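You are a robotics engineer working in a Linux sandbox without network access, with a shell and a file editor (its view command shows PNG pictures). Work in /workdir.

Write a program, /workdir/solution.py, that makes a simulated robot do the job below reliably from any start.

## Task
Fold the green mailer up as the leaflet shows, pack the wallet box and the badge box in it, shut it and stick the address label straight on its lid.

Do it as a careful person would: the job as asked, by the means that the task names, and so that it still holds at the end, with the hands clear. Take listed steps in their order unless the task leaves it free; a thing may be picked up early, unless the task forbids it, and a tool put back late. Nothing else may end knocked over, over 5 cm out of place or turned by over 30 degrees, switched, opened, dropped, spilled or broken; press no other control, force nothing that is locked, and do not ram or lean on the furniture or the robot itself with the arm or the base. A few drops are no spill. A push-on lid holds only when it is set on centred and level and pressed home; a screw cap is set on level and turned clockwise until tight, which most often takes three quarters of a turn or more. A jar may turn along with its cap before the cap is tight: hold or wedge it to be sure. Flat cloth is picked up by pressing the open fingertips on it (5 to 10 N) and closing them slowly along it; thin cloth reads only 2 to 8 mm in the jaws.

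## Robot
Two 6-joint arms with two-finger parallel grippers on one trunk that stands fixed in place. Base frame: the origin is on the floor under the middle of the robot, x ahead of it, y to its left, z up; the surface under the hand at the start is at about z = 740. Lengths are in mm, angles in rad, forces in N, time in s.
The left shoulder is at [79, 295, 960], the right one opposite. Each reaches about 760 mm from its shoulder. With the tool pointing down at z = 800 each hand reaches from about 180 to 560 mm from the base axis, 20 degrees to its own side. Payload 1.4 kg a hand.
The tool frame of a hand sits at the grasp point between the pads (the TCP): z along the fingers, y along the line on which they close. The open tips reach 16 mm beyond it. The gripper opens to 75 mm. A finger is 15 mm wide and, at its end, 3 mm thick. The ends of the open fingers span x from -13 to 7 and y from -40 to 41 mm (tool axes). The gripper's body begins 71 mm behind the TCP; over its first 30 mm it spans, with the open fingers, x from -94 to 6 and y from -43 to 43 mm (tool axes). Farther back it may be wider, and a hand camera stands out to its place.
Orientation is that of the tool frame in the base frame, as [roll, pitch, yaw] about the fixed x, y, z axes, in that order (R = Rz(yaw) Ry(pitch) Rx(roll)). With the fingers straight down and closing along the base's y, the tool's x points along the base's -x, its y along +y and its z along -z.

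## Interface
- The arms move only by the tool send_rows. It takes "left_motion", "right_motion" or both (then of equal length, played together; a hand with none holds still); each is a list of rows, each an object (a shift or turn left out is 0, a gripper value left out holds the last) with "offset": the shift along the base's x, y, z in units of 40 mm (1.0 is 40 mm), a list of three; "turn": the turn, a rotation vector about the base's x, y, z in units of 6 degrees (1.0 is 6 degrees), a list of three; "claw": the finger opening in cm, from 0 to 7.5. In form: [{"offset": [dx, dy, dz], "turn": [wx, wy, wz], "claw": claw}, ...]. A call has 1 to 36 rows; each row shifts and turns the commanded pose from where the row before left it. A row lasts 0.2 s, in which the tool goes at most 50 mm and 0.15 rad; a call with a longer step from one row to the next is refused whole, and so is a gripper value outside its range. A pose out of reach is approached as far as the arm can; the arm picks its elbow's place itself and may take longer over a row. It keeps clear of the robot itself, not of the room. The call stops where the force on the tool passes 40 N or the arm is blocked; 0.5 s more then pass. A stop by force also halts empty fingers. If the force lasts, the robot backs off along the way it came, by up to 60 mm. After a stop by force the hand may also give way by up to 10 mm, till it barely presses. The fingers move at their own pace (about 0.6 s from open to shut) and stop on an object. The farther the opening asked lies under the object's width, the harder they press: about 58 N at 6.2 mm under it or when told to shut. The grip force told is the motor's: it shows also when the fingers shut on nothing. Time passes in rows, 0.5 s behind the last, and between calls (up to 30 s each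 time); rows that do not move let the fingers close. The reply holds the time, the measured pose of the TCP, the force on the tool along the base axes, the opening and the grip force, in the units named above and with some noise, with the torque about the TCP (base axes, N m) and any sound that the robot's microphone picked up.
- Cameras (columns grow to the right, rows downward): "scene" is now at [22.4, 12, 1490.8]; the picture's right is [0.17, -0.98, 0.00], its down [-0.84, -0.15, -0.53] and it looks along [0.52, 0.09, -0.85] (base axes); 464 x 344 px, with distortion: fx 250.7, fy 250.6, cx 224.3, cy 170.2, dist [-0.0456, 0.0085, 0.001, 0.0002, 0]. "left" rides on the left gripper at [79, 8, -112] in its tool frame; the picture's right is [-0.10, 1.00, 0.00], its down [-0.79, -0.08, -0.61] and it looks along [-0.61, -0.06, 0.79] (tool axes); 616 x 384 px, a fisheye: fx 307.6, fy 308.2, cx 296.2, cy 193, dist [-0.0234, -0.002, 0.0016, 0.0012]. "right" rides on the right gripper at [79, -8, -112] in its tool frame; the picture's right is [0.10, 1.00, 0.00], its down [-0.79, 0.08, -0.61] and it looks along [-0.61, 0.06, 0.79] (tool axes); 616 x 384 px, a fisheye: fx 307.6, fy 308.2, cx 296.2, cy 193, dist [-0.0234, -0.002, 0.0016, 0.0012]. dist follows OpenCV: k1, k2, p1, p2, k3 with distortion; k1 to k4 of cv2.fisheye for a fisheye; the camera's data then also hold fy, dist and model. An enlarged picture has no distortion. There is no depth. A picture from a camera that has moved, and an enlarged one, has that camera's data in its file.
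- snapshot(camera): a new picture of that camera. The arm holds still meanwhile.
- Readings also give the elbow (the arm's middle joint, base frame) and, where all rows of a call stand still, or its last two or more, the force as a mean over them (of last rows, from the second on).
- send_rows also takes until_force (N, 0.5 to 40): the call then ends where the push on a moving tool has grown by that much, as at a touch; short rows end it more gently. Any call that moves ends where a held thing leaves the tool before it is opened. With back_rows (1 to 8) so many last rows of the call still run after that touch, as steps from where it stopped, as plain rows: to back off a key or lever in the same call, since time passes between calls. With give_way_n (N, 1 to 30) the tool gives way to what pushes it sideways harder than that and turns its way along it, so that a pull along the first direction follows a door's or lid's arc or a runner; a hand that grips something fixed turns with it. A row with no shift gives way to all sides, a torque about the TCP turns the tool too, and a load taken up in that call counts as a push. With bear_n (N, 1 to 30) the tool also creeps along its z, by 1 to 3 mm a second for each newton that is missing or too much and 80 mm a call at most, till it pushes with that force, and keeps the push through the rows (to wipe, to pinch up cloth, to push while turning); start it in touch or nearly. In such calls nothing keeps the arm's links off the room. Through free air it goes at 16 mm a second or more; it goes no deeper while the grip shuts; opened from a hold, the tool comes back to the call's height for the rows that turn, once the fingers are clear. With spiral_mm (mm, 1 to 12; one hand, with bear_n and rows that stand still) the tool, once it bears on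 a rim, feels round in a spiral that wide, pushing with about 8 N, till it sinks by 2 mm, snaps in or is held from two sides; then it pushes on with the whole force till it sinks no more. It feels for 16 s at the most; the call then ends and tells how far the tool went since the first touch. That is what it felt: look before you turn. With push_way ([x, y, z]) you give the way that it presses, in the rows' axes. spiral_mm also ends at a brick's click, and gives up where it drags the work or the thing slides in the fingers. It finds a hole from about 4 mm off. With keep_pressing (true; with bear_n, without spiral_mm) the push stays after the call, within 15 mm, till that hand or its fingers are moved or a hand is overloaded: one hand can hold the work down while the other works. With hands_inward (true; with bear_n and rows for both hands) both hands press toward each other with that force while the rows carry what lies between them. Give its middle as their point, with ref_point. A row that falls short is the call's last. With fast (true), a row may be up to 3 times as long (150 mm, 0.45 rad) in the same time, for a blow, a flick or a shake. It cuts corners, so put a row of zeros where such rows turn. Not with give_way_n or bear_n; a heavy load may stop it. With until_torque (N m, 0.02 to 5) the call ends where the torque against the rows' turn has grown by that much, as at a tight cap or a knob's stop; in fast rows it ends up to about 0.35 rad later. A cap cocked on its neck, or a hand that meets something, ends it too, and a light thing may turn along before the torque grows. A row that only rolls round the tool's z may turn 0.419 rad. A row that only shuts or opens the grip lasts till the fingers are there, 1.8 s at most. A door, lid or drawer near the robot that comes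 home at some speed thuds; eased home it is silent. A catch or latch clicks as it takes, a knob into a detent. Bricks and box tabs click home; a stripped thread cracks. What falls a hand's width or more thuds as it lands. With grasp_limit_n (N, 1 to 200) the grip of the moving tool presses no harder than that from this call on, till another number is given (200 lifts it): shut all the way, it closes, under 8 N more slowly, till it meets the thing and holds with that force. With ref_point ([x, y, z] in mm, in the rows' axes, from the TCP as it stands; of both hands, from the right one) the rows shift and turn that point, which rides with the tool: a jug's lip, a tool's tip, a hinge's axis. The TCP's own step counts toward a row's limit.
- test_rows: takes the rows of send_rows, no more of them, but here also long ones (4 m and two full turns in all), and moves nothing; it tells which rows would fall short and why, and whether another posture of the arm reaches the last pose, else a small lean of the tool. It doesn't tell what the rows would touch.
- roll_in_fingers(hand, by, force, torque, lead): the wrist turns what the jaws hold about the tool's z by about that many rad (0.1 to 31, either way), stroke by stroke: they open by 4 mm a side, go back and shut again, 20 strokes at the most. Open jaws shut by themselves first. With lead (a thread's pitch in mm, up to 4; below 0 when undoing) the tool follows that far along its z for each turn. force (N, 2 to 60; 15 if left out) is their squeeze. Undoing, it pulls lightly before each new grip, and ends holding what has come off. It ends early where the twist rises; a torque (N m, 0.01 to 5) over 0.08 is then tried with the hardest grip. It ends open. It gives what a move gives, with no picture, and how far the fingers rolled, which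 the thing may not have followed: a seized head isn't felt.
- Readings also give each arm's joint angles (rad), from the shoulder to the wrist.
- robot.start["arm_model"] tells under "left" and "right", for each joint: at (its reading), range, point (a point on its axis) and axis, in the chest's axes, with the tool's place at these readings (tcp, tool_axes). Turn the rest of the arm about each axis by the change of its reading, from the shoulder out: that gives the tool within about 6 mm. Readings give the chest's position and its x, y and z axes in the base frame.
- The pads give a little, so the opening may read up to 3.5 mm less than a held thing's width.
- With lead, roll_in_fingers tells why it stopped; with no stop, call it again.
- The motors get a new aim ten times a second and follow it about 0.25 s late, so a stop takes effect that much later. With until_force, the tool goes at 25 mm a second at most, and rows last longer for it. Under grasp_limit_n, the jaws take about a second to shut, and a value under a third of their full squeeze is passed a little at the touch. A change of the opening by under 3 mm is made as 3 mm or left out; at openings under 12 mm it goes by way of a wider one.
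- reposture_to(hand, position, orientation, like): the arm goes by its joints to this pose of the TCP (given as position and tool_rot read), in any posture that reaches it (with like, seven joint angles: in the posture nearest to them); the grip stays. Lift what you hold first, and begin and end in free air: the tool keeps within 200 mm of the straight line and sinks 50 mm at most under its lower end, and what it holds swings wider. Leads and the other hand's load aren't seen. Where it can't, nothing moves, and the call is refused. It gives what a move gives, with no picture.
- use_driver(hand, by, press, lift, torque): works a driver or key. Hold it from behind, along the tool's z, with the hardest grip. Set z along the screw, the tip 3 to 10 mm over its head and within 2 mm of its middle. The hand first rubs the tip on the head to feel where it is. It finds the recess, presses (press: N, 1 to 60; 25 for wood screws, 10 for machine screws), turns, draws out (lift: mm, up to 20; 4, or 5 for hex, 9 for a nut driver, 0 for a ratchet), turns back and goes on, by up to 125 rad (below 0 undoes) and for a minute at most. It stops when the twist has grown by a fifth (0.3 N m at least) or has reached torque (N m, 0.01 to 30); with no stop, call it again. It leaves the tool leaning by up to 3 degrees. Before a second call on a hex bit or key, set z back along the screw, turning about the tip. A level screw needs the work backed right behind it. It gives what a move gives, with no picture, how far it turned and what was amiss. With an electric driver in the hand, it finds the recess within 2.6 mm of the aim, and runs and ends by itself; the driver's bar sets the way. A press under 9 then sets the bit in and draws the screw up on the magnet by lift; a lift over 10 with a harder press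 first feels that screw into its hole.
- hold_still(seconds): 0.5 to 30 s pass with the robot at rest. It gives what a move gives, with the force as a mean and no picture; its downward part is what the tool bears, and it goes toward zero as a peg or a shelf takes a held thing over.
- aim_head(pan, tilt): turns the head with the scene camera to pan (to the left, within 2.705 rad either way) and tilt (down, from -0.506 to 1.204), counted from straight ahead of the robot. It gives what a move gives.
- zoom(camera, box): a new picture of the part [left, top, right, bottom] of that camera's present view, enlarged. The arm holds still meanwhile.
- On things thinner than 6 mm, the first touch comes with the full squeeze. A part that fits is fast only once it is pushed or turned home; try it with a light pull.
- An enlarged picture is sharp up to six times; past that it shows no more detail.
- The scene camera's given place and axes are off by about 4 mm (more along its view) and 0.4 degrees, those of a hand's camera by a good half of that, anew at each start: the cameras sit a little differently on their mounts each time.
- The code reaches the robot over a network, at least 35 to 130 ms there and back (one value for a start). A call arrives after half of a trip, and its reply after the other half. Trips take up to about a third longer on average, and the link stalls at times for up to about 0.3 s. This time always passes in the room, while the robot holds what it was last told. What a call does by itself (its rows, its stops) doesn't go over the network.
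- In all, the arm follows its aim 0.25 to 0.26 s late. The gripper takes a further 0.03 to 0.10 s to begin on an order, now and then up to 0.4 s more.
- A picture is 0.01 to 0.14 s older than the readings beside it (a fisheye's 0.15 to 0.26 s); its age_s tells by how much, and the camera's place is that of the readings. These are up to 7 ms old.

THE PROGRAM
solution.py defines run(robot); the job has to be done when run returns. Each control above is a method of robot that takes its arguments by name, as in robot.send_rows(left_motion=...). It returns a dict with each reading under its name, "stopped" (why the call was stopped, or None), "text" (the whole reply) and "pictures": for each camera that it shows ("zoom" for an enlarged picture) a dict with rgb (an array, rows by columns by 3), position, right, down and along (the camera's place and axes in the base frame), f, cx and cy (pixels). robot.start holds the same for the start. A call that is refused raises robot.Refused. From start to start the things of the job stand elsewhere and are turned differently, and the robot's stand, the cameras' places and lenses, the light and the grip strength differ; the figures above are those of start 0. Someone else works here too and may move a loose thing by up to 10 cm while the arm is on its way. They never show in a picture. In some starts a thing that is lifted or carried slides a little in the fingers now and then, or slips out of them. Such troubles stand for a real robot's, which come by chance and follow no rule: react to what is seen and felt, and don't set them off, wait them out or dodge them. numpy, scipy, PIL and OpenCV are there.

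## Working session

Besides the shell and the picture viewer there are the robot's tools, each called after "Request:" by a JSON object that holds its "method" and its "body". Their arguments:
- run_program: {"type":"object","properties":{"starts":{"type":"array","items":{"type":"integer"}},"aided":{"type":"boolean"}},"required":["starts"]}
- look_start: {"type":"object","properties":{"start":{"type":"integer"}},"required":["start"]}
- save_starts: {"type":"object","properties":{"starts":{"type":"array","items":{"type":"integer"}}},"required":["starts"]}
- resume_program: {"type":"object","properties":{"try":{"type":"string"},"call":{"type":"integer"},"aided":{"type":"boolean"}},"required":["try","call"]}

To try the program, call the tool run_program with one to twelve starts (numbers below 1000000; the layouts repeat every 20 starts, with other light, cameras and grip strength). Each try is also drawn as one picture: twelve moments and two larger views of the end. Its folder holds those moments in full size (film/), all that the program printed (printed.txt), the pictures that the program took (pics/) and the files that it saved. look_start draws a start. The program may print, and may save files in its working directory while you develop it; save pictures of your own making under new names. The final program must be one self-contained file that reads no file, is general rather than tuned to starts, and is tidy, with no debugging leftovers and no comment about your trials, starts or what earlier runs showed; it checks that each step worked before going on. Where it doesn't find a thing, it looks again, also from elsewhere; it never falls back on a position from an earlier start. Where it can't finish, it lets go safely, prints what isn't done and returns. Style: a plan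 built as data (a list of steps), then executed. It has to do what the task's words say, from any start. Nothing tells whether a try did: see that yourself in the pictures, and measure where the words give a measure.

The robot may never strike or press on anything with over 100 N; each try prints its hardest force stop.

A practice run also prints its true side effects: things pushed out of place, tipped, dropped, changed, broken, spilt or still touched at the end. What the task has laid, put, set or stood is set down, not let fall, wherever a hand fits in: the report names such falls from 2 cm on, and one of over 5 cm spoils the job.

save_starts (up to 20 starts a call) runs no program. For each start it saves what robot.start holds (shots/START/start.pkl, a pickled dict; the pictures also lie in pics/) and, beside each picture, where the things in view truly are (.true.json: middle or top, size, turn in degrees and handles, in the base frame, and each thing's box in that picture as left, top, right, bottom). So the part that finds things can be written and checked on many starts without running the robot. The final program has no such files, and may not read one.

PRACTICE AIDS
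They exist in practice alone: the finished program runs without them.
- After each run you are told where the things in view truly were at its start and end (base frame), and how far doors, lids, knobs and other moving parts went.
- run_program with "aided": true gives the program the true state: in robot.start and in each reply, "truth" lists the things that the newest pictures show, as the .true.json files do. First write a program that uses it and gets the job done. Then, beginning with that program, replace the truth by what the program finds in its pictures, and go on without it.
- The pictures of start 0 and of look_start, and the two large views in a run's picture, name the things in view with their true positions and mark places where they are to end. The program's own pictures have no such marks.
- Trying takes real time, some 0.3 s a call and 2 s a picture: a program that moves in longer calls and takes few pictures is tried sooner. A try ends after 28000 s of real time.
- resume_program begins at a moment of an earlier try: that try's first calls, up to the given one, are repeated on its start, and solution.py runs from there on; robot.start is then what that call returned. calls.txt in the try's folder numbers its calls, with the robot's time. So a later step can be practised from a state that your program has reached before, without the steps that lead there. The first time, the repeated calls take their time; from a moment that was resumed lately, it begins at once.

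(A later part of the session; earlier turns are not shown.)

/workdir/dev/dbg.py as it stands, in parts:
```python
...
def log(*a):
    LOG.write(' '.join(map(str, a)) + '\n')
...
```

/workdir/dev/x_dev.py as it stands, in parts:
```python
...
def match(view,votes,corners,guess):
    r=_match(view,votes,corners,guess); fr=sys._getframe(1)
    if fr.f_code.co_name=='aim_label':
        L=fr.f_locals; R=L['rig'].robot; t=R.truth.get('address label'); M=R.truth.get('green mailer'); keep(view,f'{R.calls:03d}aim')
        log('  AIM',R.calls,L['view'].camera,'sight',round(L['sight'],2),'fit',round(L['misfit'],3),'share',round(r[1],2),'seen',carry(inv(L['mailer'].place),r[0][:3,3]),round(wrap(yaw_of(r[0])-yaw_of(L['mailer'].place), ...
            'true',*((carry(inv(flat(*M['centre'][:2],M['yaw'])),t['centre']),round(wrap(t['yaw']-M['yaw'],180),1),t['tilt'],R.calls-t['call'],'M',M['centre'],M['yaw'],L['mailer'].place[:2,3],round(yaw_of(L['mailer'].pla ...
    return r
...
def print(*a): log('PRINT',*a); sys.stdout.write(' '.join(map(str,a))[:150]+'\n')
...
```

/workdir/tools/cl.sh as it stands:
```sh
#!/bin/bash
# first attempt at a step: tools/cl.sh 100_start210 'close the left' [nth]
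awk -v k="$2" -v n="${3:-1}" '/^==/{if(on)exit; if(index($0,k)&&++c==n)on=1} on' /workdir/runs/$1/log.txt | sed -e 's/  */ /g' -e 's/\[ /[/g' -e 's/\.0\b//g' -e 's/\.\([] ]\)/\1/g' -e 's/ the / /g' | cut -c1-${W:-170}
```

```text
truly, at the end (base frame, mm): address label middle [431.0, -64.0, 800.0], turned -77.0 degrees; label feeder middle [550.0, -301.0, 777.0], turned -75.0 degrees; green mailer right front ear middle [423.0, -137.0, 770.0], turned to 89.4 degrees (shut 90.0, open 0.0); green mailer right wall top middle [451.0, -130.0, 800.0], turned to 94.1 degrees (shut 90.0, open 0.0); green mailer right outer wall middle [452.0, -133.0, 771.0], turned to 89.6 degrees (shut 90.0, open 0.0); green mailer right inner wall middle [450.0, -126.0, 771.0], turned to 85.2 degrees (shut 90.0, open 0.0); green mailer right lid wing middle [449.0, -118.0, 777.0], turned to 99.5 degrees (shut 90.0, open 0.0); hanger bar middle [525.0, -696.0, 746.0], turned 180.0 degrees
truly, parts that move: green mailer right front ear turns from 90 (shut) to 0 (open) degrees: -0 at the start, -20 to 141.1 on the way, 89.4 at the end; green mailer front wall turns from 90 (shut) to 0 (open) degrees: 0 at the start, 0 to 140.8 on the way, 89.3 at the end; green mailer right outer wall turns from 90 (shut) to 0 (open) degrees: -0 at the start, -2.8 to 90.4 on the way, 89.6 at the end; green mailer right wall top turns from 90 (shut) to 0 (open) degrees: -0 at the start, -0.5 to 99.2 on the way, 94.1 at the end; green mailer right inner wall turns from 90 (shut) to 0 (open) degrees: -0 at the start, -0.1 to 98.1 on the way, 85.2 at the end; green mailer left front ear turns from 90 (shut) to 0 (open) degrees: -0 at the start, -12.9 to 128 on the way, 89.4 at the end; green mailer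 right back ear turns from 90 (shut) to 0 (open) degrees: 0 at the start, -1.2 to 146.2 on the way, 89.5 at the end; green mailer back wall turns from 90 (shut) to 0 (open) degrees: -0 at the start, -0 to 92.7 on the way, 91.2 at the end
DONE

start 516: the program ran to its end; ended at 1996 s after 537 calls; force stops 0; side effects: none; picture: runs/111_start516/film.png
truly, at the start (base frame, mm): green mailer middle [437.0, 49.0, 742.0], turned -114.0 degrees; wallet box middle [462.0, 264.0, 751.0], turned -164.0 degrees; green mailer inside top [441.0, 47.0, 743.0], turned -114.0 degrees; badge box middle [647.0, 156.0, 748.0], turned 110.0 degrees; address label middle [406.0, -373.0, 815.0], turned -111.0 degrees; green mailer left front ear middle [405.0, 175.0, 742.0], turned to -0.0 degrees (shut 90.0, open 0.0); green mailer front wall middle [363.0, 81.0, 742.0], turned to 0.0 degrees (shut 90.0, open 0.0); green mailer left outer wall middle [482.0, 152.0, 742.0], turned to 0.0 degrees (shut 90.0, open 0.0); green mailer left wall top middle [496.0, 182.0, 742.0], turned to -0.0 degrees (shut 90.0, open 0.0); green mailer right inner wall middle [365.0, -114.0, 742.0], turned to -0.0 degrees (shut 90.0, open 0.0); green mailer right wall top middle [378.0, -85.0, 742.0], turned to -0.0 degrees (shut 90.0, open 0.0); green mailer left inner wall middle [509.0, 212.0, 741.0], turned to -0.0 degrees (shut 90.0, open 0.0); green mailer right outer wall middle [391.0, -55.0, 742.0], turned to -0.0 degrees (shut 90.0, open 0.0); green mailer right front ear middle [323.0, -13.0, 742.0], turned to 0.0 degrees (shut 90.0, open 0.0); green mailer left back ear middle [551.0, 111.0, 742.0], turned to 0.0 degrees (shut 90.0, open 0.0); green mailer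 right back ear middle [469.0, -77.0, 742.0], turned to -0.0 degrees (shut 90.0, open 0.0)
truly, at the end (base frame, mm): address label middle [401.0, 97.0, 800.0], turned -83.0 degrees; label feeder middle [444.0, -381.0, 777.0], turned -116.0 degrees; green mailer left wall top middle [390.0, 188.0, 800.0], turned to 94.3 degrees (shut 90.0, open 0.0); green mailer left outer wall middle [389.0, 191.0, 771.0], turned to 89.6 degrees (shut 90.0, open 0.0); green mailer left inner wall middle [390.0, 184.0, 771.0], turned to 85.0 degrees (shut 90.0, open 0.0); green mailer left lid wing middle [392.0, 178.0, 777.0], turned to 94.5 degrees (shut 90.0, open 0.0); green mailer lid middle [400.0, 108.0, 798.0], turned to 91.5 degrees (shut 90.0, open 0.0); green mailer front wall middle [348.0, 102.0, 771.0], turned to 89.3 degrees (shut 90.0, open 0.0); green mailer tuck flap middle [351.0, 102.0, 770.0], turned to 88.1 degrees (shut 90.0, open 0.0); green mailer back wall middle [450.0, 114.0, 771.0], turned to 91.2 degrees (shut 90.0, open 0.0)
truly, parts that move: green mailer left front ear turns from 90 (shut) to 0 (open) degrees: -0 at the start, -25.4 to 126.3 on the way, 89.4 at the end; green mailer front wall turns from 90 (shut) to 0 (open) degrees: 0 at the start, 0 to 134.6 on the way, 89.3 at the end; green mailer left outer wall turns from 90 (shut) to 0 (open) degrees: 0 at the start, -1.9 to 94.2 on the way, 89.6 at the end; green mailer left wall top turns from 90 (shut) to 0 (open) degrees: -0 at the start, -0.6 to 97.8 on the way, 94.3 at the end; green mailer right inner wall turns from 90 (shut) to 0 (open) degrees: -0 at the start, -0.4 to 97.6 on the way, 84.6 at the end; green mailer right wall top turns from 90 (shut) to 0 (open) degrees: -0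 at the start, -0.5 to 99.3 on the way, 94.7 at the end; green mailer left inner wall turns from 90 (shut) to 0 (open) degrees: -0 at the start, -0 to 100.8 on the way, 85 at the end; green mailer right outer wall turns from 90 (shut) to 0 (open) degrees: -0 at the start, -1.7 to 90.4 on the way, 89.6 at the end
DONE

start 518: the program ran to its end; ended at 2203 s after 617 calls; force stops 0; side effects: none; picture: runs/111_start518/film.png
truly, at the start (base frame, mm): green mailer middle [297.0, 59.0, 741.0], turned -92.0 degrees; wallet box middle [376.0, 331.0, 749.0], turned 87.0 degrees; green mailer inside top [301.0, 59.0, 743.0], turned -92.0 degrees; badge box middle [504.0, 321.0, 748.0], turned 59.0 degrees; address label middle [407.0, -346.0, 815.0], turned -126.0 degrees; green mailer left wall top middle [301.0, 205.0, 741.0], turned to -0.0 degrees (shut 90.0, open 0.0); green mailer left inner wall middle [302.0, 237.0, 741.0], turned to -0.0 degrees (shut 90.0, open 0.0); green mailer left outer wall middle [300.0, 172.0, 741.0], turned to -0.0 degrees (shut 90.0, open 0.0); green mailer left back ear middle [379.0, 159.0, 741.0], turned to 0.0 degrees (shut 90.0, open 0.0); green mailer left front ear middle [220.0, 164.0, 741.0], turned to -0.0 degrees (shut 90.0, open 0.0); green mailer left lid wing middle [460.0, 148.0, 741.0], turned to 0.0 degrees (shut 90.0, open 0.0); green mailer right outer wall middle [293.0, -54.0, 741.0], turned to -0.0 degrees (shut 90.0, open 0.0); green mailer right wall top middle [292.0, -87.0, 741.0], turned to -0.0 degrees (shut 90.0, open 0.0); green mailer back wall middle [378.0, 57.0, 741.0], turned to -0.0 degrees (shut 90.0, open 0.0); green mailer right inner wall middle [291.0, -119.0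, 741.0], turned to -0.0 degrees (shut 90.0, open 0.0); green mailer right front ear middle [214.0, -41.0, 741.0], turned to -0.0 degrees (shut 90.0, open 0.0)
truly, at the end (base frame, mm): address label middle [353.0, -58.0, 800.0], turned -85.0 degrees; label feeder middle [442.0, -368.0, 777.0], turned -126.0 degrees; green mailer right wall top middle [360.0, -126.0, 800.0], turned to 94.1 degrees (shut 90.0, open 0.0); green mailer right outer wall middle [360.0, -130.0, 771.0], turned to 89.6 degrees (shut 90.0, open 0.0); hanger bar middle [375.0, -746.0, 746.0], turned 180.0 degrees; green mailer right inner wall middle [359.0, -123.0, 771.0], turned to 85.2 degrees (shut 90.0, open 0.0); green mailer right lid wing middle [360.0, -115.0, 777.0], turned to 98.7 degrees (shut 90.0, open 0.0)
truly, parts that move: green mailer left wall top turns from 90 (shut) to 0 (open) degrees: -0 at the start, -0.7 to 98 on the way, 93.5 at the end; green mailer left inner wall turns from 90 (shut) to 0 (open) degrees: -0 at the start, -0.8 to 100.8 on the way, 85.8 at the end; green mailer left outer wall turns from 90 (shut) to 0 (open) degrees: -0 at the start, -0.2 to 91.4 on the way, 89.5 at the end; green mailer left back ear turns from 90 (shut) to 0 (open) degrees: 0 at the start, -1.3 to 129.4 on the way, 89.5 at the end; green mailer left front ear turns from 90 (shut) to 0 (open) degrees: -0 at the start, -13.2 to 127.3 on the way, 89.4 at the end; green mailer left lid wing turns from 90 (shut) to 0 (open) degrees: 0 at the start, -24.2 to 159.6 on the way, 95.3 at the end; green mailer right outer wall turns from 90 (shut) to 0 (open) degrees: -0 at the start, -0.1 to 90.4 on the way, 89.6 at the end; green mailer right wall top turns from 90 (shut) to 0 (open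) degrees: -0 at the start, -0.4 to 98.2 on the way, 94.1 at the end
DONE
```

```bash
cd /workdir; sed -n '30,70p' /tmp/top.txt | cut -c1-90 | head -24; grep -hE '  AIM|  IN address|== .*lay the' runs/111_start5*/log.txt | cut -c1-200
```

```text
19754 agent     20   0   19408  15712   8756 S   4.6   0.4   0:00.30 python3.13
19786 agent     20   0   19288  15548   8724 S   4.6   0.4   0:00.24 python3.13
19790 agent     20   0  488332 103928  57144 S   4.6   2.5   0:06.01 python3.13
19821 agent     20   0   19448  15744   8752 S   4.6   0.4   0:00.19 python3.13
    2 root      20   0       0      0      0 S   0.0   0.0   0:00.02 kthreadd
    3 root      20   0       0      0      0 S   0.0   0.0   0:00.00 pool_work+
    4 root       0 -20       0      0      0 I   0.0   0.0   0:00.00 kworker/R+
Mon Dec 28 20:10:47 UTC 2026
MiB Mem :   3984.7 total,   2271.5 free,   1381.8 used,    577.9 buff/cache     
MiB Swap:      0.0 total,      0.0 free,      0.0 used.   2602.9 avail Mem 

  PID USER      PR  NI    VIRT    RES    SHR S  %CPU  %MEM     TIME+ COMMAND
18395 root      20   0       0      0      0 I   5.0   0.0   0:00.12 kworker/u+
19802 agent     20   0   19248  15572   8764 S   5.0   0.4   0:00.65 python3.13
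19825 agent     20   0  526076 143544  58748 S   5.0   3.5   0:21.25 python3.13
    1 root      10 -10   84252  27904  10132 S   0.0   0.7   4:06.38 process_a+
    2 root      20   0       0      0      0 S   0.0   0.0   0:00.02 kthreadd
    3 root      20   0       0      0      0 S   0.0   0.0   0:00.00 pool_work+
    4 root       0 -20       0      0      0 I   0.0   0.0   0:00.00 kworker/R+
    5 root       0 -20       0      0      0 I   0.0   0.0   0:00.00 kworker/R+
    6 root       0 -20       0      0      0 I   0.0   0.0   0:00.00 kworker/R+
    7 root       0 -20       0      0      0 I   0.0   0.0   0:00.00 kworker/R+
    8 root       0 -20       0      0      0 I   0.0   0.0   0:00.00 kworker/R+
   10 root       0 -20       0      0      0 I   0.0   0.0   0:00.00 kworker/0+
== 576 lay the label on the lid t2195 cpu529
  AIM 588 left sight 1.0 fit 0.023 share 0.45 seen [21.4 -1.4 86. ] -3.8 true [18.7 -7.7 96. ] 6.0 33 0 M [363.0, 28.0, 741.0] -76.0 [369.2  28.2] -75.3
  AIM 593 left sight 1.0 fit 0.024 share 0.75 seen [ 6.7  0.6 63. ] 5.7 true [ 4.6 -2.2 74. ] 6.0 23 0 M [363.0, 28.0, 741.0] -76.0 [369.4  28.3] -75.6
  AIM 596 left sight 1.0 fit 0.025 share 0.71 seen [12.5  1.9 63. ] -0.6 true [ 9.9 -1.4 74. ] -1.0 23 0 M [363.0, 28.0, 741.0] -76.0 [369.1  28.4] -75.8
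  IN address label [11.7 -6.5 60. ] -2.0 3 [797.0, 803.0]
  IN address label [11.8 -6.3 60. ] -2.0 3 [797.0, 802.0]
== 534 lay the label on the lid t1930 cpu286
  AIM 544 left sight 1.0 fit 0.019 share 0.43 seen [18.3  5.7 86. ] 0.3 true [17.2 -1.2 97. ] 8.0 32 0 M [367.0, 29.0, 741.0] -76.0 [365.4  30.8] -76.1
  AIM 546 left sight 1.0 fit 0.025 share 0.78 seen [ 6.8 -2.1 63. ] 8.6 true [ 5.3 -3.4 72. ] 8.0 23 0 M [367.0, 29.0, 741.0] -76.0 [365.5  30.5] -76.0
  AIM 551 left sight 1.0 fit 0.026 share 0.75 seen [ 8.7 -0.7 63. ] 0.0 true [ 5.6 -2.4 72. ] 0.0 22 0 M [367.0, 29.0, 741.0] -76.0 [365.3  30.6] -76.2
  IN address label [ 7.5 -2.9 61. ] -3.0 3 [799.0, 802.0]
  IN address label [ 7.6 -2.8 60. ] -2.0 3 [798.0, 802.0]
== 682 lay the label on the lid t2419 cpu423
  AIM 696 scene sight 0.69 fit 0.002 share 0.0 seen [12.  0. 86.] 0.0 true [ 12.3 -12.8 100. ] -11.0 42 0 M [395.0, 7.0, 741.0] -82.0 [387.5   5.9] -81.9
== 481 lay the label on the lid t1815 cpu250
  AIM 495 scene sight 0.93 fit 0.016 share 0.04 seen [ 10.1 -15.6  86. ] -11.5 true [ 8.4 -7.6 98. ] -4.0 33 0 M [406.0, 1.0, 741.0] -93.0 [404.8   4.9] -93.1
== 645 lay the label on the lid t2194 cpu282
  AIM 660 left sight 0.97 fit 0.021 share 0.45 seen [ 19.5 -10.5  86. ] 17.8 true [10.9 -5.2 93. ] -3.0 34 0 M [419.0, 12.0, 741.0] -89.0 [424.9  13.3] -89.8
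  AIM 665 left sight 0.97 fit 0.008 share 0.77 seen [ 8.2 10.8 63. ] -1.9 true [ 8.2  9.9 69. ] -3.0 5 0 M [419.0, 12.0, 741.0] -89.0 [424.4  13.4] -88.7
  AIM 670 left sight 0.97 fit 0.022 share 0.77 seen [ 8.3  3.8 63. ] 1.9 true [ 7.1  2.8 71. ] -3.0 10 0 M [417.0, 10.0, 741.0] -88.0 [422.2  11.2] -88.5
  AIM 675 left sight 0.97 fit 0.021 share 0.76 seen [11.2 -1.7 63. ] -0.6 true [10.9 -2.4 70. ] -4.0 7 0 M [417.0, 10.0, 741.0] -88.0 [422.4  11.2] -88.4
  IN address label [ 9.8 -3.5 61. ] -5.0 3 [798.0, 803.0]
  IN address label [ 9.8 -4.5 60. ] -5.0 3 [797.0, 802.0]
== 590 lay the label on the lid t2075 cpu291
  AIM 597 scene sight 0.99 fit 0.026 share 0.61 seen [ 8.3  6.5 86. ] 3.2 true [ 6.8  3.9 89. ] 5.0 35 0 M [346.0, -43.0, 741.0] -80.0 [353.5 -43.2] -80.0
  AIM 602 scene sight 0.99 fit 0.034 share 0.89 seen [ 8.5 -4.  63. ] 1.9 true [ 6.2 -5.2 68. ] 1.0 5 0 M [346.0, -43.0, 741.0] -80.0 [352.9 -43.2] -80.1
  AIM 605 scene sight 0.99 fit 0.031 share 0.89 seen [11.9  6.6 63. ] 0.0 true [ 8.9  4.5 69. ] 0.0 10 0 M [346.0, -43.0, 741.0] -80.0 [353.1 -43.3] -80.0
  AIM 608 scene sight 0.99 fit 0.035 share 0.89 seen [11.6 -0.9 63. ] -0.3 true [ 9.7 -2.7 69. ] -1.0 8 0 M [346.0, -43.0, 741.0] -80.0 [353.1 -43.1] -79.9
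  IN address label [11.6 -3.3 60. ] -2.0 3 [798.0, 802.0]
  IN address label [10.6 -3.1 60. ] -2.0 3 [798.0, 802.0]
== 552 lay the label on the lid t1942 cpu255
  AIM 564 scene sight 1.0 fit 0.029 share 0.26 seen [ 34. -14.  86.] 19.4 true [23.  -6.8 96. ] 3.0 34 0 M [431.0, -51.0, 741.0] -76.0 [429.  -52.5] -75.9
  AIM 566 scene sight 1.0 fit 0.026 share 0.67 seen [ 0.4 16.8 63. ] 1.6 true [-0.7 13.6 74. ] 3.0 15 0 M [431.0, -51.0, 741.0] -76.0 [429.5 -52.3] -76.2
  AIM 571 scene sight 1.0 fit 0.033 share 0.67 seen [11.9  3.6 63. ] -0.3 true [ 9.9 -1.4 75. ] 2.0 17 0 M [431.0, -51.0, 741.0] -76.0 [428.9 -52.4] -76.2
  IN address label [11.4 -3.9 60. ] -1.0 3 [798.0, 803.0]
  IN address label [11.4 -3.9 60. ] -1.0 3 [798.0, 802.0]
== 483 lay the label on the lid t1784 cpu304
  AIM 492 left sight 1.0 fit 0.018 share 0.72 seen [14.2 11.1 86. ] -1.0 true [14.4 10.3 90. ] 5.0 35 0 M [399.0, 109.0, 741.0] -83.0 [392.  110.1] -82.5
  AIM 495 left sight 1.0 fit 0.032 share 0.95 seen [ 6.5  2.2 63. ] 0.6 true [ 7.2  1.1 68. ] 1.0 6 0 M [399.0, 109.0, 741.0] -83.0 [391.1 110.4] -83.0
  AIM 500 left sight 1.0 fit 0.03 share 0.94 seen [11.6 -1.  63. ] 0.3 true [11.9 -1.5 68. ] 1.0 7 0 M [399.0, 109.0, 741.0] -83.0 [391.1 110.2] -83.0
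  IN address label [11.2  0.6 61. ] 0.0 3 [799.0, 803.0]
  IN address label [11.2  0.6 60. ] 0.0 3 [798.0, 802.0]
== 560 lay the label on the lid t1996 cpu276
  AIM 572 left sight 1.0 fit 0.017 share 0.75 seen [14.   9.6 86. ] 8.3 true [14.1  8.3 94. ] 12.0 35 0 M [351.0, -46.0, 741.0] -83.0 [352.8 -48.5] -82.7
  AIM 577 left sight 1.0 fit 0.025 share 0.94 seen [ 6.9  1.4 63. ] 7.3 true [ 6.1  0.3 70. ] 7.0 9 0 M [351.0, -46.0, 741.0] -83.0 [351.8 -48.2] -83.3
  AIM 580 left sight 1.0 fit 0.022 share 0.93 seen [11.2 -0.4 63. ] 0.6 true [10.9 -1.3 70. ] 0.0 10 0 M [351.0, -46.0, 741.0] -83.0 [351.4 -47.9] -83.8
  IN address label [12.1  0.7 62. ] -1.0 1 [801.0, 803.0]
  IN address label [11.1  0.8 60. ] -1.0 3 [798.0, 802.0]
```

```bash
cd /workdir; for s in 502 505 506; do echo "#### $s"; sed -n '/== .* fold the flap/,$p' runs/111_start$s/log.txt | grep -E '^(==|SEEN|LID|PRINT|  DRAG)' | cut -c1-150; done
```

```text
#### 502
== 513 fold the flap t0 cpu270
SEEN F=67? [411.   5.] -91 [412.0, 3.0, 741.0] -91.0 fit 16,16
== 532 fold the left wing t0 cpu274
SEEN LW=96 [412.   5.] -90 [413.0, 3.0, 741.0] -90.0 fit 18,18
== 550 fold the right wing t0 cpu278
SEEN RW=100 [412.   6.] -90 [413.0, 3.0, 741.0] -91.0 fit 23,23
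== 571 bend the lid down t0 cpu282
SEEN L=69? LW=90(96) RW=90(100) [410.   8.] -90 [413.0, 6.0, 741.0] -90.0 fit 28,42
LID L=48 [410.   8.] -90 [413.0, 6.0, 741.0] -90.0 fit 32,45,13,31
== 590 tuck the flap in t2110 cpu298
SEEN L=80? F=95? [410.   9.] -91 [413.0, 7.0, 741.0] -90.0 fit 23,23
LID L=45 F=75(69) [410.   9.] -91 [413.0, 7.0, 741.0] -90.0 fit 34,45,18,30
== 628 tuck the flap in t2215 cpu312
SEEN L=80? F=95? [410.   9.] -91 [413.0, 7.0, 741.0] -91.0 fit 29,37
LID L=46(53) F=75(56) [410.   9.] -91 [413.0, 7.0, 741.0] -91.0 fit 46,50,25,28
== 666 tuck the flap in t2318 cpu324
SEEN L=69? [410.   7.] -91 [413.0, 5.0, 741.0] -91.0 fit 31,31,31,31
LID L=47(53) F=75(56) [410.   7.] -91 [413.0, 5.0, 741.0] -91.0 fit 52,54,25,29
== 700 tuck the flap in t2440 cpu357
SEEN L=80? F=95? [410.   6.] -91 [413.0, 4.0, 741.0] -91.0 fit 31,31,31,32
LID L=47(53) F=75(56) [410.   6.] -91 [413.0, 4.0, 741.0] -91.0 fit 53,55,25,29
PRINT STOPPED 4 tries to tuck the flap in have failed
#### 505
== 449 fold the flap t0 cpu239
SEEN F=71 [397. 107.] -81 [403.0, 106.0, 742.0] -81.0 fit 16,16
== 470 fold the left wing t0 cpu242
SEEN LW=94 [397. 108.] -80 [403.0, 106.0, 741.0] -81.0 fit 17,17
== 490 fold the right wing t0 cpu246
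SEEN RW=93? [397. 107.] -82 [403.0, 106.0, 741.0] -82.0 fit 19,20
== 510 bend the lid down t0 cpu250
PRINT Trying to bend the lid down: a wing stands on its side wall.
SEEN L=23(19) [396. 106.] -82 [402.0, 104.0, 741.0] -82.0 fit 21,20
LID  [396. 106.] -82 [402.0, 104.0, 741.0] -82.0 fit 26,28
== 528 bend the lid down t1846 cpu259
SEEN L=69(50) [394. 105.] -82 [403.0, 104.0, 741.0] -82.0 fit 28,37
LID L=51 [394. 105.] -82 [403.0, 104.0, 741.0] -82.0 fit 30,41,26,36
== 547 tuck the flap in t1938 cpu276
SEEN L=70(53) F=70(58) [399. 105.] -81 [407.0, 105.0, 741.0] -82.0 fit 28,28
LID L=50 F=70(58) [399. 105.] -81 [407.0, 105.0, 741.0] -82.0 fit 45,50,32,38
== 579 tuck the flap in t2039 cpu289
SEEN L=80(53) F=95(58) [410. 105.] -76 [419.0, 104.0, 741.0] -76.0 fit 29,30
LID L=48(53) F=75(58) [410. 105.] -76 [419.0, 104.0, 741.0] -76.0 fit 50,51,39,43
== 614 tuck the flap in t2145 cpu305
SEEN L=63(53) F=75(58) [430. 111.] -82 [439.0, 110.0, 741.0] -82.0 fit 30,30,32,32
LID L=54 F=75(58) [430. 111.] -82 [439.0, 110.0, 741.0] -82.0 fit 56,40,45,38
== 648 tuck the flap in t2268 cpu331
SEEN L=72(53) F=75(58) [447. 110.] -73 [456.0, 109.0, 741.0] -73.0 fit 28,28
LID L=48(53) F=75(58) [447. 110.] -73 [456.0, 109.0, 741.0] -73.0 fit 48,48,37,39
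PRINT STOPPED 4 tries to tuck the flap in have failed
#### 506
== 429 fold the flap t0 cpu231
SEEN F=73 LW=-1? [419. -64.] -94 [423.0, -64.0, 742.0] -94.0 fit 12,12
== 450 fold the left wing t0 cpu234
SEEN LW=93? [420. -64.] -94 [424.0, -64.0, 741.0] -94.0 fit 13,13
== 471 fold the right wing t0 cpu238
SEEN RW=94 [420. -64.] -94 [425.0, -65.0, 741.0] -95.0 fit 14,15
== 491 bend the lid down t0 cpu242
SEEN L=69(45) LW=90? RW=90(94) [418. -64.] -94 [424.0, -64.0, 741.0] -94.0 fit 21,37
LID L=47 [418. -64.] -94 [424.0, -64.0, 741.0] -94.0 fit 12,29
== 509 tuck the flap in t1770 cpu251
SEEN L=69? F=74(60) [422. -61.] -93 [428.0, -62.0, 741.0] -93.0 fit 19,19
LID L=49(53) F=74(60) [422. -61.] -93 [428.0, -62.0, 741.0] -93.0 fit 26,28
== 549 tuck the flap in t1869 cpu262
SEEN L=72? F=74(60) [435. -58.] -100 [441.0, -59.0, 741.0] -101.0 fit 21,21
LID L=50(53) F=74(60) [435. -58.] -100 [441.0, -59.0, 741.0] -101.0 fit 36,40,40,46
== 586 tuck the flap in t1975 cpu276
SEEN L=80? F=95? [448. -56.] -107 [454.0, -56.0, 741.0] -107.0 fit 21,21
LID L=48(53) F=75(60) [448. -56.] -107 [454.0, -56.0, 741.0] -107.0 fit 32,37,40,47
== 625 tuck the flap in t2082 cpu293
SEEN L=66? F=75(60) [450. -57.] -106 [457.0, -58.0, 741.0] -106.0 fit 21,21
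LID L=49(53) F=75(60) [450. -57.] -106 [457.0, -58.0, 741.0] -106.0 fit 35,41,38,43
PRINT STOPPED 4 tries to tuck the flap in have failed
```

```bash
cd /workdir; for s in 505 506 502; do echo "#### $s"; tools/cl.sh 111_start$s 'tuck the flap' 1 | cut -c1-130; done; echo; echo "### 502 2nd";  tools/cl.sh 111_start502 'tuck the flap' 2 | cut -c1-130
```

```text
#### 505
== 547 tuck flap in t1938 cpu276
 need lower lid 0.9
549 bear l -85,-4,58 m2,4,3 f1,1,-15 w50 
551 settl r 2,-32,166 m1,1,0 f0,0,0 w75 LOW=90
552 astri r 3,-37,110 m0,2,2 f0,0,0 w75 RWT=94
553 tuck_ r 4,-2,112 m-1,-10,-1 f0,0,-1 w49 L=31 LBE=90 LFE=90 TF=116
554 follo r 6,-19,92 m-3,1,11 f1,0,1 w36 L=58
555 follo r 6,-21,92 m-2,3,11 f2,-1,2 w35 TF=115
 ! 556 ['stopped in row 1 (right hand): held thing left tool; commanded pose is now measured one']
557 move l -85,-2,58 m1,2,2 f0,1,-12 w50 L=52 LBE=89 LFE=89 LOW=89 M=[407,105,742]-82 TF=102
557 move r -1,-16,107 m4,-2,-4 f-1,1,1 w35 
557 follo r -1,-16,107 m4,-2,-4 f-1,1,1 w35 
558 follo r -1,-16,107 m4,-2,-4 f0,0,0 w35 M=[407,105,741]-82 TF=101
559 follo r 1,-23,96 m2,1,0 f1,1,-1 w35 L=61 TF=95
560 follo r 2,-27,89 m1,3,0 f1,2,-1 w35 FW=90 L=65 TF=93
561 follo r 2,-29,86 m1,2,-4 f-3,5,-4 w35 L=67 TF=92
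562 follo r 2,-30,84 m1,2,-2 f-2,5,-4 w35 FW=91 L=69 TF=91
563 tuck_ r 11,-47,61 m-8,-6,7 f0,-1,-10 w75 L=85 RFE=89 TF=54
565 clear r 43,-47,90 m1,-3,0 f1,-1,1 w75 L=65 RWT=94 TF=58
567 clear l -98,-1,100 m3,0,3 f-1,0,1 w50 BW=90 FW=90 L=52
SEEN L=70(53) F=70(58) [399 105] -81 [407, 105, 741] -82 fit 28,28
LID L=50 F=70(58) [399 105] -81 [407, 105, 741] -82 fit 45,50,32,38
#### 506
== 509 tuck flap in t1770 cpu251
 need lower lid 0.9
511 bear r 86,-2,56 m-3,2,4 f-1,1,-14 w50 M=[424,-64,742]-94 ROW=90
514 bear r 83,-2,58 m-4,2,3 f-2,1,-15 w50 M=[424,-64,741]-94 RIW=85 ROW=89
516 settl l -2,-25,169 m-1,-3,-1 f0,0,0 w74 
517 settl l -2,-26,169 m-1,-2,0 f0,0,0 w74 
518 astri l -4,-32,118 m1,0,-4 f1,0,-1 w74 LWT=94
519 tuck_ l -4,-8,114 m1,-4,-3 f1,1,-2 w58 L=32 TF=103
520 follo l -4,0,110 m1,-18,-7 f-3,-3,0 w47 L=28 ROW=90 TF=122
521 follo l -4,-2,110 m1,-15,-7 f-4,-5,1 w46 L=29 TF=124
 ! 522 ['stopped in row 1 (left hand): held thing left tool; commanded pose is now measured one']
523 move l -10,-41,86 m6,23,17 f1,0,-2 w36 L=71 M=[426,-62,741]-92 ROW=89 TF=74
523 move r 81,-2,57 m-1,2,4 f0,1,-13 w50 
523 follo l -10,-41,86 m6,23,17 f1,0,-2 w36 
524 follo l -7,-33,92 m4,15,11 f1,1,0 w36 L=65 TF=81
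525 follo l -4,-28,93 m1,6,2 f3,4,-2 w36 L=64 TF=94
526 follo l -4,-26,95 m1,5,1 f3,5,-2 w36 FW=90 M=[426,-62,741]-93
527 follo l -4,-26,95 m1,4,0 f4,5,-2 w36 
528 follo l -4,-25,95 m1,4,0 f3,6,-2 w36 M=[427,-62,741]-93
529 follo l 0,-26,95 m-3,2,-6 f3,7,-3 w36 M=[427,-62,742]-93 TF=95
530 follo l -1,-26,95 m-3,2,-6 f3,7,-4 w36 M=[427,-62,741]-93
531 follo l -1,-26,94 m-2,2,-5 f3,7,-4 w36 L=65
532 follo l -1,-26,94 m-2,2,-5 f3,7,-5 w36 FW=91
533 follo l -1,-30,88 m-2,3,-7 f6,10,-8 w36 L=68 TF=92
534 follo l -1,-31,85 m-2,3,-4 f4,9,-7 w36 L=70 M=[428,-62,741]-93 TF=90
535 follo l -1,-30,85 m-2,3,-4 f3,8,-7 w36 L=71
536 follo l -2,-31,83 m-1,4,-1 f3,8,-7 w36 
537 tuck_ l -7,-51,62 m4,-3,6 f0,-1,-11 w75 L=85 LFE=89 TF=54
539 clear l -41,-54,91 m0,1,1 f0,0,0 w75 L=67 LWT=94 ROW=90 TF=60
541 clear r 95,-3,95 m-4,2,6 f1,0,2 w50 BW=90 FW=90 L=53 ROW=89
SEEN L=69? F=74(60) [422 -61] -93 [428, -62, 741] -93 fit 19,19
LID L=49(53) F=74(60) [422 -61] -93 [428, -62, 741] -93 fit 26,28
#### 502
== 590 tuck flap in t2110 cpu298
 need lower lid 0.9
592 bear r 82,-4,59 m1,4,2 f-2,0,-16 w50 
594 settl l -1,-28,170 m-2,-1,-2 f1,0,-1 w75 ROW=90
595 settl l -3,-31,165 m1,1,2 f0,0,0 w75 
596 astri l -3,-35,111 m1,1,2 f0,0,0 w75 L=47 LWT=94
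597 tuck_ l -4,0,117 m2,-12,-6 f2,1,-4 w53 L=27 RBE=90 RFE=90 TF=110
598 follo l -5,-1,113 m2,-16,-10 f-2,-2,0 w50 L=29 TF=116
599 follo l -4,-3,112 m1,-15,-9 f-2,-4,-1 w50 TF=115
600 follo l -3,-5,112 m1,-13,-9 f-2,-5,-1 w50 L=30 TF=114
601 follo l -4,-5,111 m1,-13,-8 f-2,-5,-1 w50 
602 follo l -3,-10,106 m1,-11,-11 f-1,-5,-2 w50 L=35 RBE=89 RFE=89
603 follo l -4,-11,105 m2,-11,-10 f-2,-5,-2 w50 RFE=90
604 follo l -4,-11,105 m1,-11,-10 f-2,-4,-2 w50 
605 follo l -4,-11,105 m1,-11,-10 f-1,-4,-2 w50 
606 follo l -3,-14,100 m1,-10,-11 f0,-3,-5 w50 L=40 RBE=90
607 follo l -4,-14,100 m1,-10,-11 f0,-3,-5 w50 
608 follo l -4,-14,100 m1,-10,-11 f0,-3,-5 w50 
609 follo l -4,-14,100 m1,-10,-11 f0,-3,-5 w50 
610 follo l -4,-17,94 m2,-10,-13 f5,3,-11 w50 L=45
611 follo l -4,-18,94 m1,-9,-13 f5,3,-12 w50 
612 follo l -4,-18,94 m1,-9,-13 f5,3,-12 w50 
613 follo l -4,-18,94 m1,-9,-13 f5,3,-12 w50 
614 tuck_ l -3,-27,87 m1,-27,-19 f5,0,-19 w75 L=54 RBE=89 RFE=89 TF=76
616 clear l -34,-35,120 m2,2,1 f0,0,0 w75 L=46 RBE=90 RFE=90 TF=69
618 clear r 102,-6,99 m2,2,-1 f1,0,1 w50 BW=90 M=[413,7,741]-90 RBE=89 RFE=89 ROW=89
SEEN L=80? F=95? [410 9] -91 [413, 7, 741] -90 fit 23,23
LID L=45 F=75(69) [410 9] -91 [413, 7, 741] -90 fit 34,45,18,30

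### 502 2nd
== 628 tuck flap in t2215 cpu312
 need lower lid 0.9
630 bear l -86,-4,57 m3,4,4 f2,1,-15 w50 LBE=89 LFE=89 LIW=85 LOW=89 LWT=93
632 settl r 2,-26,166 m1,0,4 f0,0,0 w75 
633 settl r 5,-29,168 m-1,3,1 f0,0,0 w75 
634 astri r 6,-32,119 m-3,1,-4 f-1,0,-1 w75 M=[413,7,741]-91 RWT=94
635 tuck_ r 7,-11,113 m-4,-1,-2 f-1,1,-3 w58 L=35 TF=101
636 follo r 7,-5,112 m-4,-13,-9 f1,0,-1 w50 L=32 TF=116
637 follo r 7,-7,111 m-4,-11,-8 f1,-2,-1 w50 L=31 LOW=90 TF=115
638 follo r 7,-8,110 m-4,-10,-7 f1,-4,-2 w50 L=32
639 follo r 7,-8,110 m-4,-9,-7 f1,-4,-2 w51 
640 follo r 7,-14,104 m-4,-8,-8 f1,-4,-2 w51 L=37
641 follo r 7,-14,104 m-4,-8,-8 f1,-4,-2 w51 
642 follo r 7,-14,104 m-4,-8,-8 f1,-4,-2 w51 
643 follo r 7,-14,104 m-4,-8,-8 f1,-4,-2 w51 
644 follo r 7,-17,98 m-4,-7,-10 f-4,1,-9 w50 L=42
645 follo r 7,-17,98 m-4,-7,-9 f-4,1,-8 w50 
646 follo r 7,-17,98 m-4,-7,-9 f-4,1,-8 w50 L=43
647 follo r 7,-17,98 m-4,-7,-9 f-4,0,-8 w50 
648 follo r 7,-20,92 m-4,-7,-11 f-4,1,-9 w50 L=47
649 follo r 7,-20,92 m-4,-7,-11 f-4,1,-9 w50 
650 follo r 7,-20,92 m-4,-7,-11 f-4,1,-9 w50 
651 follo r 7,-20,92 m-4,-7,-11 f-4,1,-9 w50 
652 tuck_ r 12,-53,63 m-9,0,5 f-1,-1,-12 w75 FW=91 L=86 RFE=89 RLW=99 TF=51
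654 clear r 45,-56,97 m0,1,-4 f1,0,1 w75 L=62 RWT=94 TF=55
656 clear l -102,-5,98 m0,2,1 f-1,0,1 w50 BW=90 FW=90 L=53 LOW=89
SEEN L=80? F=95? [410 9] -91 [413, 7, 741] -91 fit 29,37
LID L=46(53) F=75(56) [410 9] -91 [413, 7, 741] -91 fit 46,50,25,28
```

```bash
cd /workdir; for d in runs/110_start4* runs/111_start5*; do echo $(basename $d) $(grep -c '== .* tuck the flap' $d/log.txt) $(grep -E '^LID' $d/log.txt | awk '{print $2}' | tr '\n' ' '); done; for s in 516 513; do echo "#### $s"; tools/cl.sh 111_start$s 'tuck the flap' 1 | cut -c1-130; done
```

```text
110_start400 0 F=75(81) [411. F=75(83) [392.
110_start401 0
110_start403 1 L=49 L=90 F=95(88) [365. [366.
110_start404 1 L=51(48) [395. F=95(88)
110_start405 0
110_start407 1 L=47 L=90 F=95(88) [386. [387.
110_start408 1 L=47 L=90 F=95(88) [422.
110_start409 1 L=48(44) L=90 F=95(88) [453.
110_start412 1 L=48 L=90 F=95(88)
110_start415 1 [415. [415. [415. L=46 L=90 F=95(88) [416. [383.
110_start417 1 L=48 L=90 F=95(88) [367.
110_start419 1 L=49 L=90 F=95(88) [355.
111_start500 1 L=49 L=90 F=95(88) [374.
111_start501 1 L=49(46) L=90 F=95(88) [365.
111_start502 4 L=48 L=45 L=46(53) L=47(53) L=47(53)
111_start504 1 L=41(36) L=90 F=95(88)
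111_start505 4 [396. L=51 L=50 L=48(53) L=54 L=48(53)
111_start506 4 L=47 L=49(53) L=50(53) L=48(53) L=49(53)
111_start510 1 L=45 L=90 F=95(88)
111_start511 4 L=48 L=48(53) L=48(53) F=75(60) L=90 F=95(88) [422.
111_start513 1 [352. L=90 F=95(88) [354.
111_start514 1 [428. L=90 F=95(88) [430.
111_start516 1 L=49(45) L=90 F=95(88) [393.
111_start518 1 [346. L=90 F=95(88) [351.
#### 516
== 444 tuck flap in t1653 cpu283
 need lower lid 0.9
446 bear l -85,-3,59 m1,3,2 f1,1,-15 w50 
448 astri r 4,-32,115 m-1,-1,-2 f0,0,0 w75 LOW=90 RWT=94
449 tuck_ r 5,-3,113 m-2,-9,-2 f-1,1,-2 w51 L=30 TF=118
450 follo r 8,-12,98 m-4,-6,6 f1,0,-1 w38 L=52 TF=125
 ! 451 ['stopped in row 1 (right hand): held thing left tool; commanded pose is now measured one']
452 move l -83,-2,58 m0,2,2 f0,1,-14 w50 LIW=85 LOW=89 TF=131
452 move r 5,-13,99 m-2,-5,5 f2,-2,1 w34 
452 follo r 5,-13,99 m-2,-5,5 f2,-2,1 w34 
453 follo r 5,-14,99 m-2,-4,4 f1,-2,1 w34 TF=130
454 follo r 4,-16,100 m-1,-1,3 f0,-2,1 w33 TF=127
455 follo r 4,-21,95 m-1,-1,0 f-1,0,-1 w33 L=57 M=[399,109,742]-83 TF=125
456 follo r 3,-24,89 m0,0,-1 f-2,0,-1 w33 L=62 TF=123
457 follo r 1,-29,85 m2,1,-4 f-3,2,-2 w34 L=66 M=[399,109,741]-83 TF=118
458 follo r 1,-28,85 m2,1,-3 f-3,2,-3 w34 TF=117
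459 follo r 1,-29,85 m2,1,-3 f-3,2,-3 w34 
460 follo r 1,-29,84 m2,2,-3 f-3,2,-3 w34 L=67
461 tuck_ r 8,-59,59 m-5,6,9 f0,-1,-11 w75 L=91 RFE=89 TF=88
463 clear r 40,-62,88 m2,2,1 f1,0,1 w75 
465 clear l -97,-3,97 m3,2,4 f-1,0,2 w50 BW=91 LIW=84 RLW=92
SEEN L=80(91) F=95(88) [392 110] -83 [399, 109, 741] -83 fit 26,26
LID L=90 [392 110] -83 [399, 109, 741] -83 fit 28,28
#### 513
== 553 tuck flap in t1951 cpu271
 need lower lid 0.9
555 bear r 84,-1,61 m-1,1,0 f-1,-1,-15 w50 RBE=90 RFE=90 ROW=90
557 settl l -2,-28,169 m-2,-1,-2 f1,0,-1 w74 
558 settl l -4,-30,167 m0,0,1 f1,0,-1 w74 
559 astri l -2,-33,115 m-2,0,-2 f2,0,-2 w74 LWT=94
560 tuck_ l -5,-14,107 m2,2,4 f1,1,-2 w63 L=38 TF=98
561 follo l -6,-13,100 m3,-4,3 f0,0,-2 w39 L=48 TF=120
 ! 562 ['stopped in row 1 (left hand): held thing left tool; commanded pose is now measured one']
563 move l -5,-18,99 m2,0,4 f-1,-1,1 w34 L=52 M=[346,-43,741]-80 TF=121
563 move r 82,-1,61 m1,1,0 f0,-1,-14 w50 
563 follo l -5,-18,99 m2,0,4 f-1,-1,1 w34 
564 follo l -6,-17,100 m3,-1,3 f0,-1,1 w34 L=51 RBE=89 TF=119
565 follo l -5,-22,94 m2,0,1 f1,1,-1 w34 L=57 RBE=90 TF=117
566 follo l -4,-25,90 m1,0,-1 f3,2,-3 w34 L=61
567 follo l -4,-27,84 m0,0,-2 f3,2,-2 w34 L=65 TF=116
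568 tuck_ l -10,-56,57 m7,3,11 f-1,-1,-9 w75 FW=89 L=91 LFE=89 RBE=89 RFE=89 TF=88
570 clear l -43,-59,86 m0,2,1 f-1,0,1 w75 LLW=95 RBE=90 RFE=90
572 clear r 96,-1,102 m-3,0,3 f1,0,2 w50 BW=91 RBE=89 RFE=89 ROW=89 TF=88
SEEN L=80? F=95? [353 -43] -80 [346, -43, 741] -80 fit 22,23
LID L=90 [353 -43] -80 [346, -43, 741] -80 fit 17,17
```

```bash
cd /workdir; sed -n 1,60p dev/c_model.py | grep -nE 'PANELS|wing|flap|lid|def |WALL' | cut -c1-200; cat > tools/tk.py <<'E'
# tuck statistics: python3 tools/tk.py 110 111
import sys,glob,re
for run in sys.argv[1:]:
  for d in sorted(glob.glob(f'/workdir/runs/{run}_start*')):
    S={}; on=False; out=''
    for l in open(d+'/log.txt'):
        if l.startswith('=='):
            if on: print(d[-3:],out)
            on='tuck the flap' in l; out=''; first=True
        m=re.match(r'(\d+) (\w+) ([lr]) (\S+) m(\S+) f(\S+) w(\d+)(.*)',l)
        if m:
            for k,v in re.findall(r'(\w+)=(-?\d+)',m[8]): S[k]=int(v)
            if on and m[2]=='astri': out+=f"{m[3]} W{S.get('LLW')}/{S.get('RLW')} F{S.get('TF')} L{S.get('L')} tip {m[4]} |"; side=m[3]; n=0
            elif on and m[2] in('tuck_','follo') and m[3]==side:
                t=f" w{m[7]}:{S.get('L')}/{S.get('TF')}"
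                if not out.endswith(t) and (n<9 or m[2]=='tuck_'): out+=t; n+=1
        if on and 'left the tool' in l: out+=' !'
    if on: print(d[-3:],out)
E
python3 tools/tk.py 110 111
```

```text
5:def mailer_panels():
7:    def box(x0, x1, y0, y1):
14:        "lid": ("back wall", box(-72, 72, 111, 210.5), (0, 111), (0, 1)),
15:        "flap": ("lid", [(-67.5, 210.5), (67.5, 210.5), (67.5, 248), (61, 258), (50, 262), (-50, 262), (-61, 258),
24:        "wing": ("lid", [(71.5, 113), (86, 116), (100, 126), (121.7, 155), (121.7, 185.3), (71.5, 203)], (71.5, 160))}
33:PANELS = mailer_panels()
37:class Solid:
40:    def __init__(self, name, frame, outline, low, high):
48:    def corners(self):
51:    def distance(self, points):
59:def block(name, frame, size, low=0.0):
403 l W90/88 F75 L47 tip -4,-38,113 | w57:47/95 w43:54/106 w35:54/116 w35:48/111 w35:50/110 w35:55/108 w35:63/106 w35:68/105 w35:67/105 w75:91/88
404 l W88/90 F78 L47 tip -23,-35,113 | w40:49/105 w34:55/110 w35:55/109 w34:55/109 w34:56/112 w34:59/112 w34:60/111 w35:61/111 w35:67/110 w75:91/88
407 r W88/91 F74 L44 tip 2,-32,114 | w51:20/112 w50:24/115 w50:25/114 w50:29/115 w50:30/114 w50:35/114 w50:39/114 w50:40/114 w75:91/88
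408 l W87/90 F73 L46 tip -3,-33,116 | w49:53/97 w35:59/104 w35:57/108 w35:54/111 w35:52/119 w35:54/114 w35:55/109 w35:64/104 w35:65/104 w75:91/88
409 l W88/88 F80 L44 tip -3,-34,115 | w57:44/98 w35:53/115 w35:53/114 w35:52/114 w35:56/114 w35:59/114 w35:60/113 w35:65/113 w75:91/88
412 l W87/88 F77 L45 tip -3,-32,114 | w54:45/100 w38:52/115 ! w35:52/116 w35:58/115 w35:63/114 w35:67/114 w75:91/88
415 r W88/89 F74 L45 tip 1,-28,121 | w35:46/112 w35:52/112 w35:58/110 w35:62/110 w35:67/110 w75:91/88
417 l W87/88 F77 L45 tip -3,-33,113 | w38:44/119 w33:50/126 w34:50/126 w33:50/126 w34:50/126 w33:54/124 w33:60/122 w33:64/120 w75:91/88
419 l W87/91 F74 L46 tip -3,-32,115 | w50:29/119 ! ! w35:47/128 w35:50/126 w35:51/125 w35:52/124 w35:58/122 w35:62/121 w35:67/120 w75:91/88
500 l W93/94 F76 L46 tip -3,-33,111 | w54:46/103 w38:54/119 w35:54/123 w35:54/119 w35:54/118 w35:55/118 w35:62/116 w35:68/115 w75:91/88
501 l W94/94 F79 L46 tip -2,-33,113 | w57:45/101 w43:55/111 w35:55/122 w35:55/121 w35:51/117 w35:50/110 w35:52/109 w35:57/107 w35:63/104 w75:91/88
502 l W95/100 F68 L47 tip -3,-35,111 | w53:27/110 w50:29/116 w50:29/115 w50:30/114 w50:35/114 w50:40/114 w50:45/114 w75:54/76
502 r W95/100 F69 L46 tip 6,-32,119 | w58:35/101 w50:32/116 w50:31/115 w50:32/115 w51:32/115 w51:37/115 w50:42/115 w50:43/115 w50:47/115 w75:86/51
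502 r W97/99 F55 L76 tip 2,-30,118 | w54:76/55 w39:76/55 w36:76/55 w36:77/55 w36:78/55 w36:80/55 w36:85/55 w75:85/52
502 r W96/99 F55 L75 tip 4,-33,114 | w57:75/55 w39:76/55 w36:75/55 w36:78/55 w36:83/55 w36:85/55 w74:86/51
504 r W94/93 F82 L39 tip -3,-26,122 | w55:43/95 w33:55/109 w34:55/106 w34:58/105 w33:58/105 w34:58/105 w33:78/99 w33:80/98 w33:77/100 w75:91/88
505 r W94/92 F65 L50 tip 3,-37,110 | w49:31/116 w36:58/116 w35:58/115 ! w35:52/102 w35:52/101 w35:61/95 w35:65/93 w35:67/92 w35:69/91 w75:85/54
505 r W94/92 F58 L52 tip 4,-37,114 | w57:66/69 w42:75/72 w37:68/79 w34:66/81 w34:67/80 w34:70/79 w34:71/79 w34:78/79 w34:76/79 w75:85/52
505 l W94/92 F58 L52 tip -3,-31,114 | w45:62/68 w37:65/69 w36:63/69 w36:63/70 w36:63/72 w37:68/73 w37:71/75 w75:86/50
505 r W94/92 F58 L53 tip 5,-38,106 | w57:63/72 w37:72/82 w37:65/94 w37:61/95 w37:61/102 w37:61/97 w35:68/92 w35:64/95 w35:70/86 w75:86/50
506 l W93/93 F74 L45 tip -4,-32,118 | w58:32/103 w47:28/122 w46:29/124 ! w36:71/74 w36:65/81 w36:64/94 w36:64/95 w36:65/95 w36:68/92 w75:85/54
506 l W93/93 F60 L52 tip -3,-34,114 | w46:61/90 w37:69/89 w34:63/95 w34:62/96 w34:59/105 w34:61/100 w34:61/99 w34:62/95 w34:69/91 w75:85/52
506 l W93/93 F60 L53 tip -3,-37,108 | w43:66/74 w36:73/74 w36:69/82 w37:67/86 w37:66/88 w34:64/92 w34:64/88 w34:63/87 w34:62/86 w74:86/49
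506 r W93/93 F60 L53 tip 6,-33,113 | w54:59/85 w41:65/91 w35:63/96 w35:59/102 w35:57/107 w35:58/106 w34:60/100 w35:60/100 w35:61/101 w75:85/55
510 r W95/92 F78 L43 tip 1,-29,118 | w53:28/113 w36:47/124 ! w33:50/123 w33:51/121 w34:51/121 w33:56/120 w33:59/119 w34:64/117 w75:91/88
511 l W92/94 F73 L44 tip -1,-31,116 | w55:29/106 w47:25/121 w47:25/120 w47:31/120 w47:35/121 w47:35/120 w47:40/120 w47:41/120 w75:85/54
511 l W92/94 F59 L52 tip -3,-34,113 | w57:54/90 w38:60/99 w37:60/99 w36:60/99 ! w35:53/108 w35:57/109 w35:61/95 w35:62/92 w35:68/91 w75:85/55
511 l W91/94 F59 L53 tip -1,-32,115 | w48:56/91 w37:64/92 w34:62/95 w34:59/103 w34:57/107 w34:56/117 w34:57/114 w34:59/107 w34:59/105 w75:86/50
511 r W91/94 F59 L53 tip 3,-34,111 | w51:56/93 w35:60/108 w35:59/108 w35:56/109 w35:55/115 w35:56/113 w35:58/108 w35:59/106 w35:61/103 w75:91/88
513 l W95/94 F77 L44 tip -2,-33,115 | w63:38/98 w39:48/120 ! w34:52/121 w34:51/119 w34:57/117 w34:61/117 w34:65/116 w75:91/88
514 l W95/99 F76 L44 tip -5,-27,113 | w42:45/116 w42:51/116 w42:52/116 w42:51/116 w38:51/116 w37:55/116 w36:60/116 w36:65/116 w75:91/88
516 r W94/92 F77 L45 tip 4,-32,115 | w51:30/118 w38:52/125 ! w34:52/131 w34:52/130 w33:52/127 w33:57/125 w33:62/123 w34:66/118 w34:66/117 w75:91/88
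518 l W95/98 F78 L45 tip 0,-33,115 | w56:33/109 w51:36/116 w51:42/116 ! w34:85/93 w34:78/98 w34:89/90 w75:91/88
```

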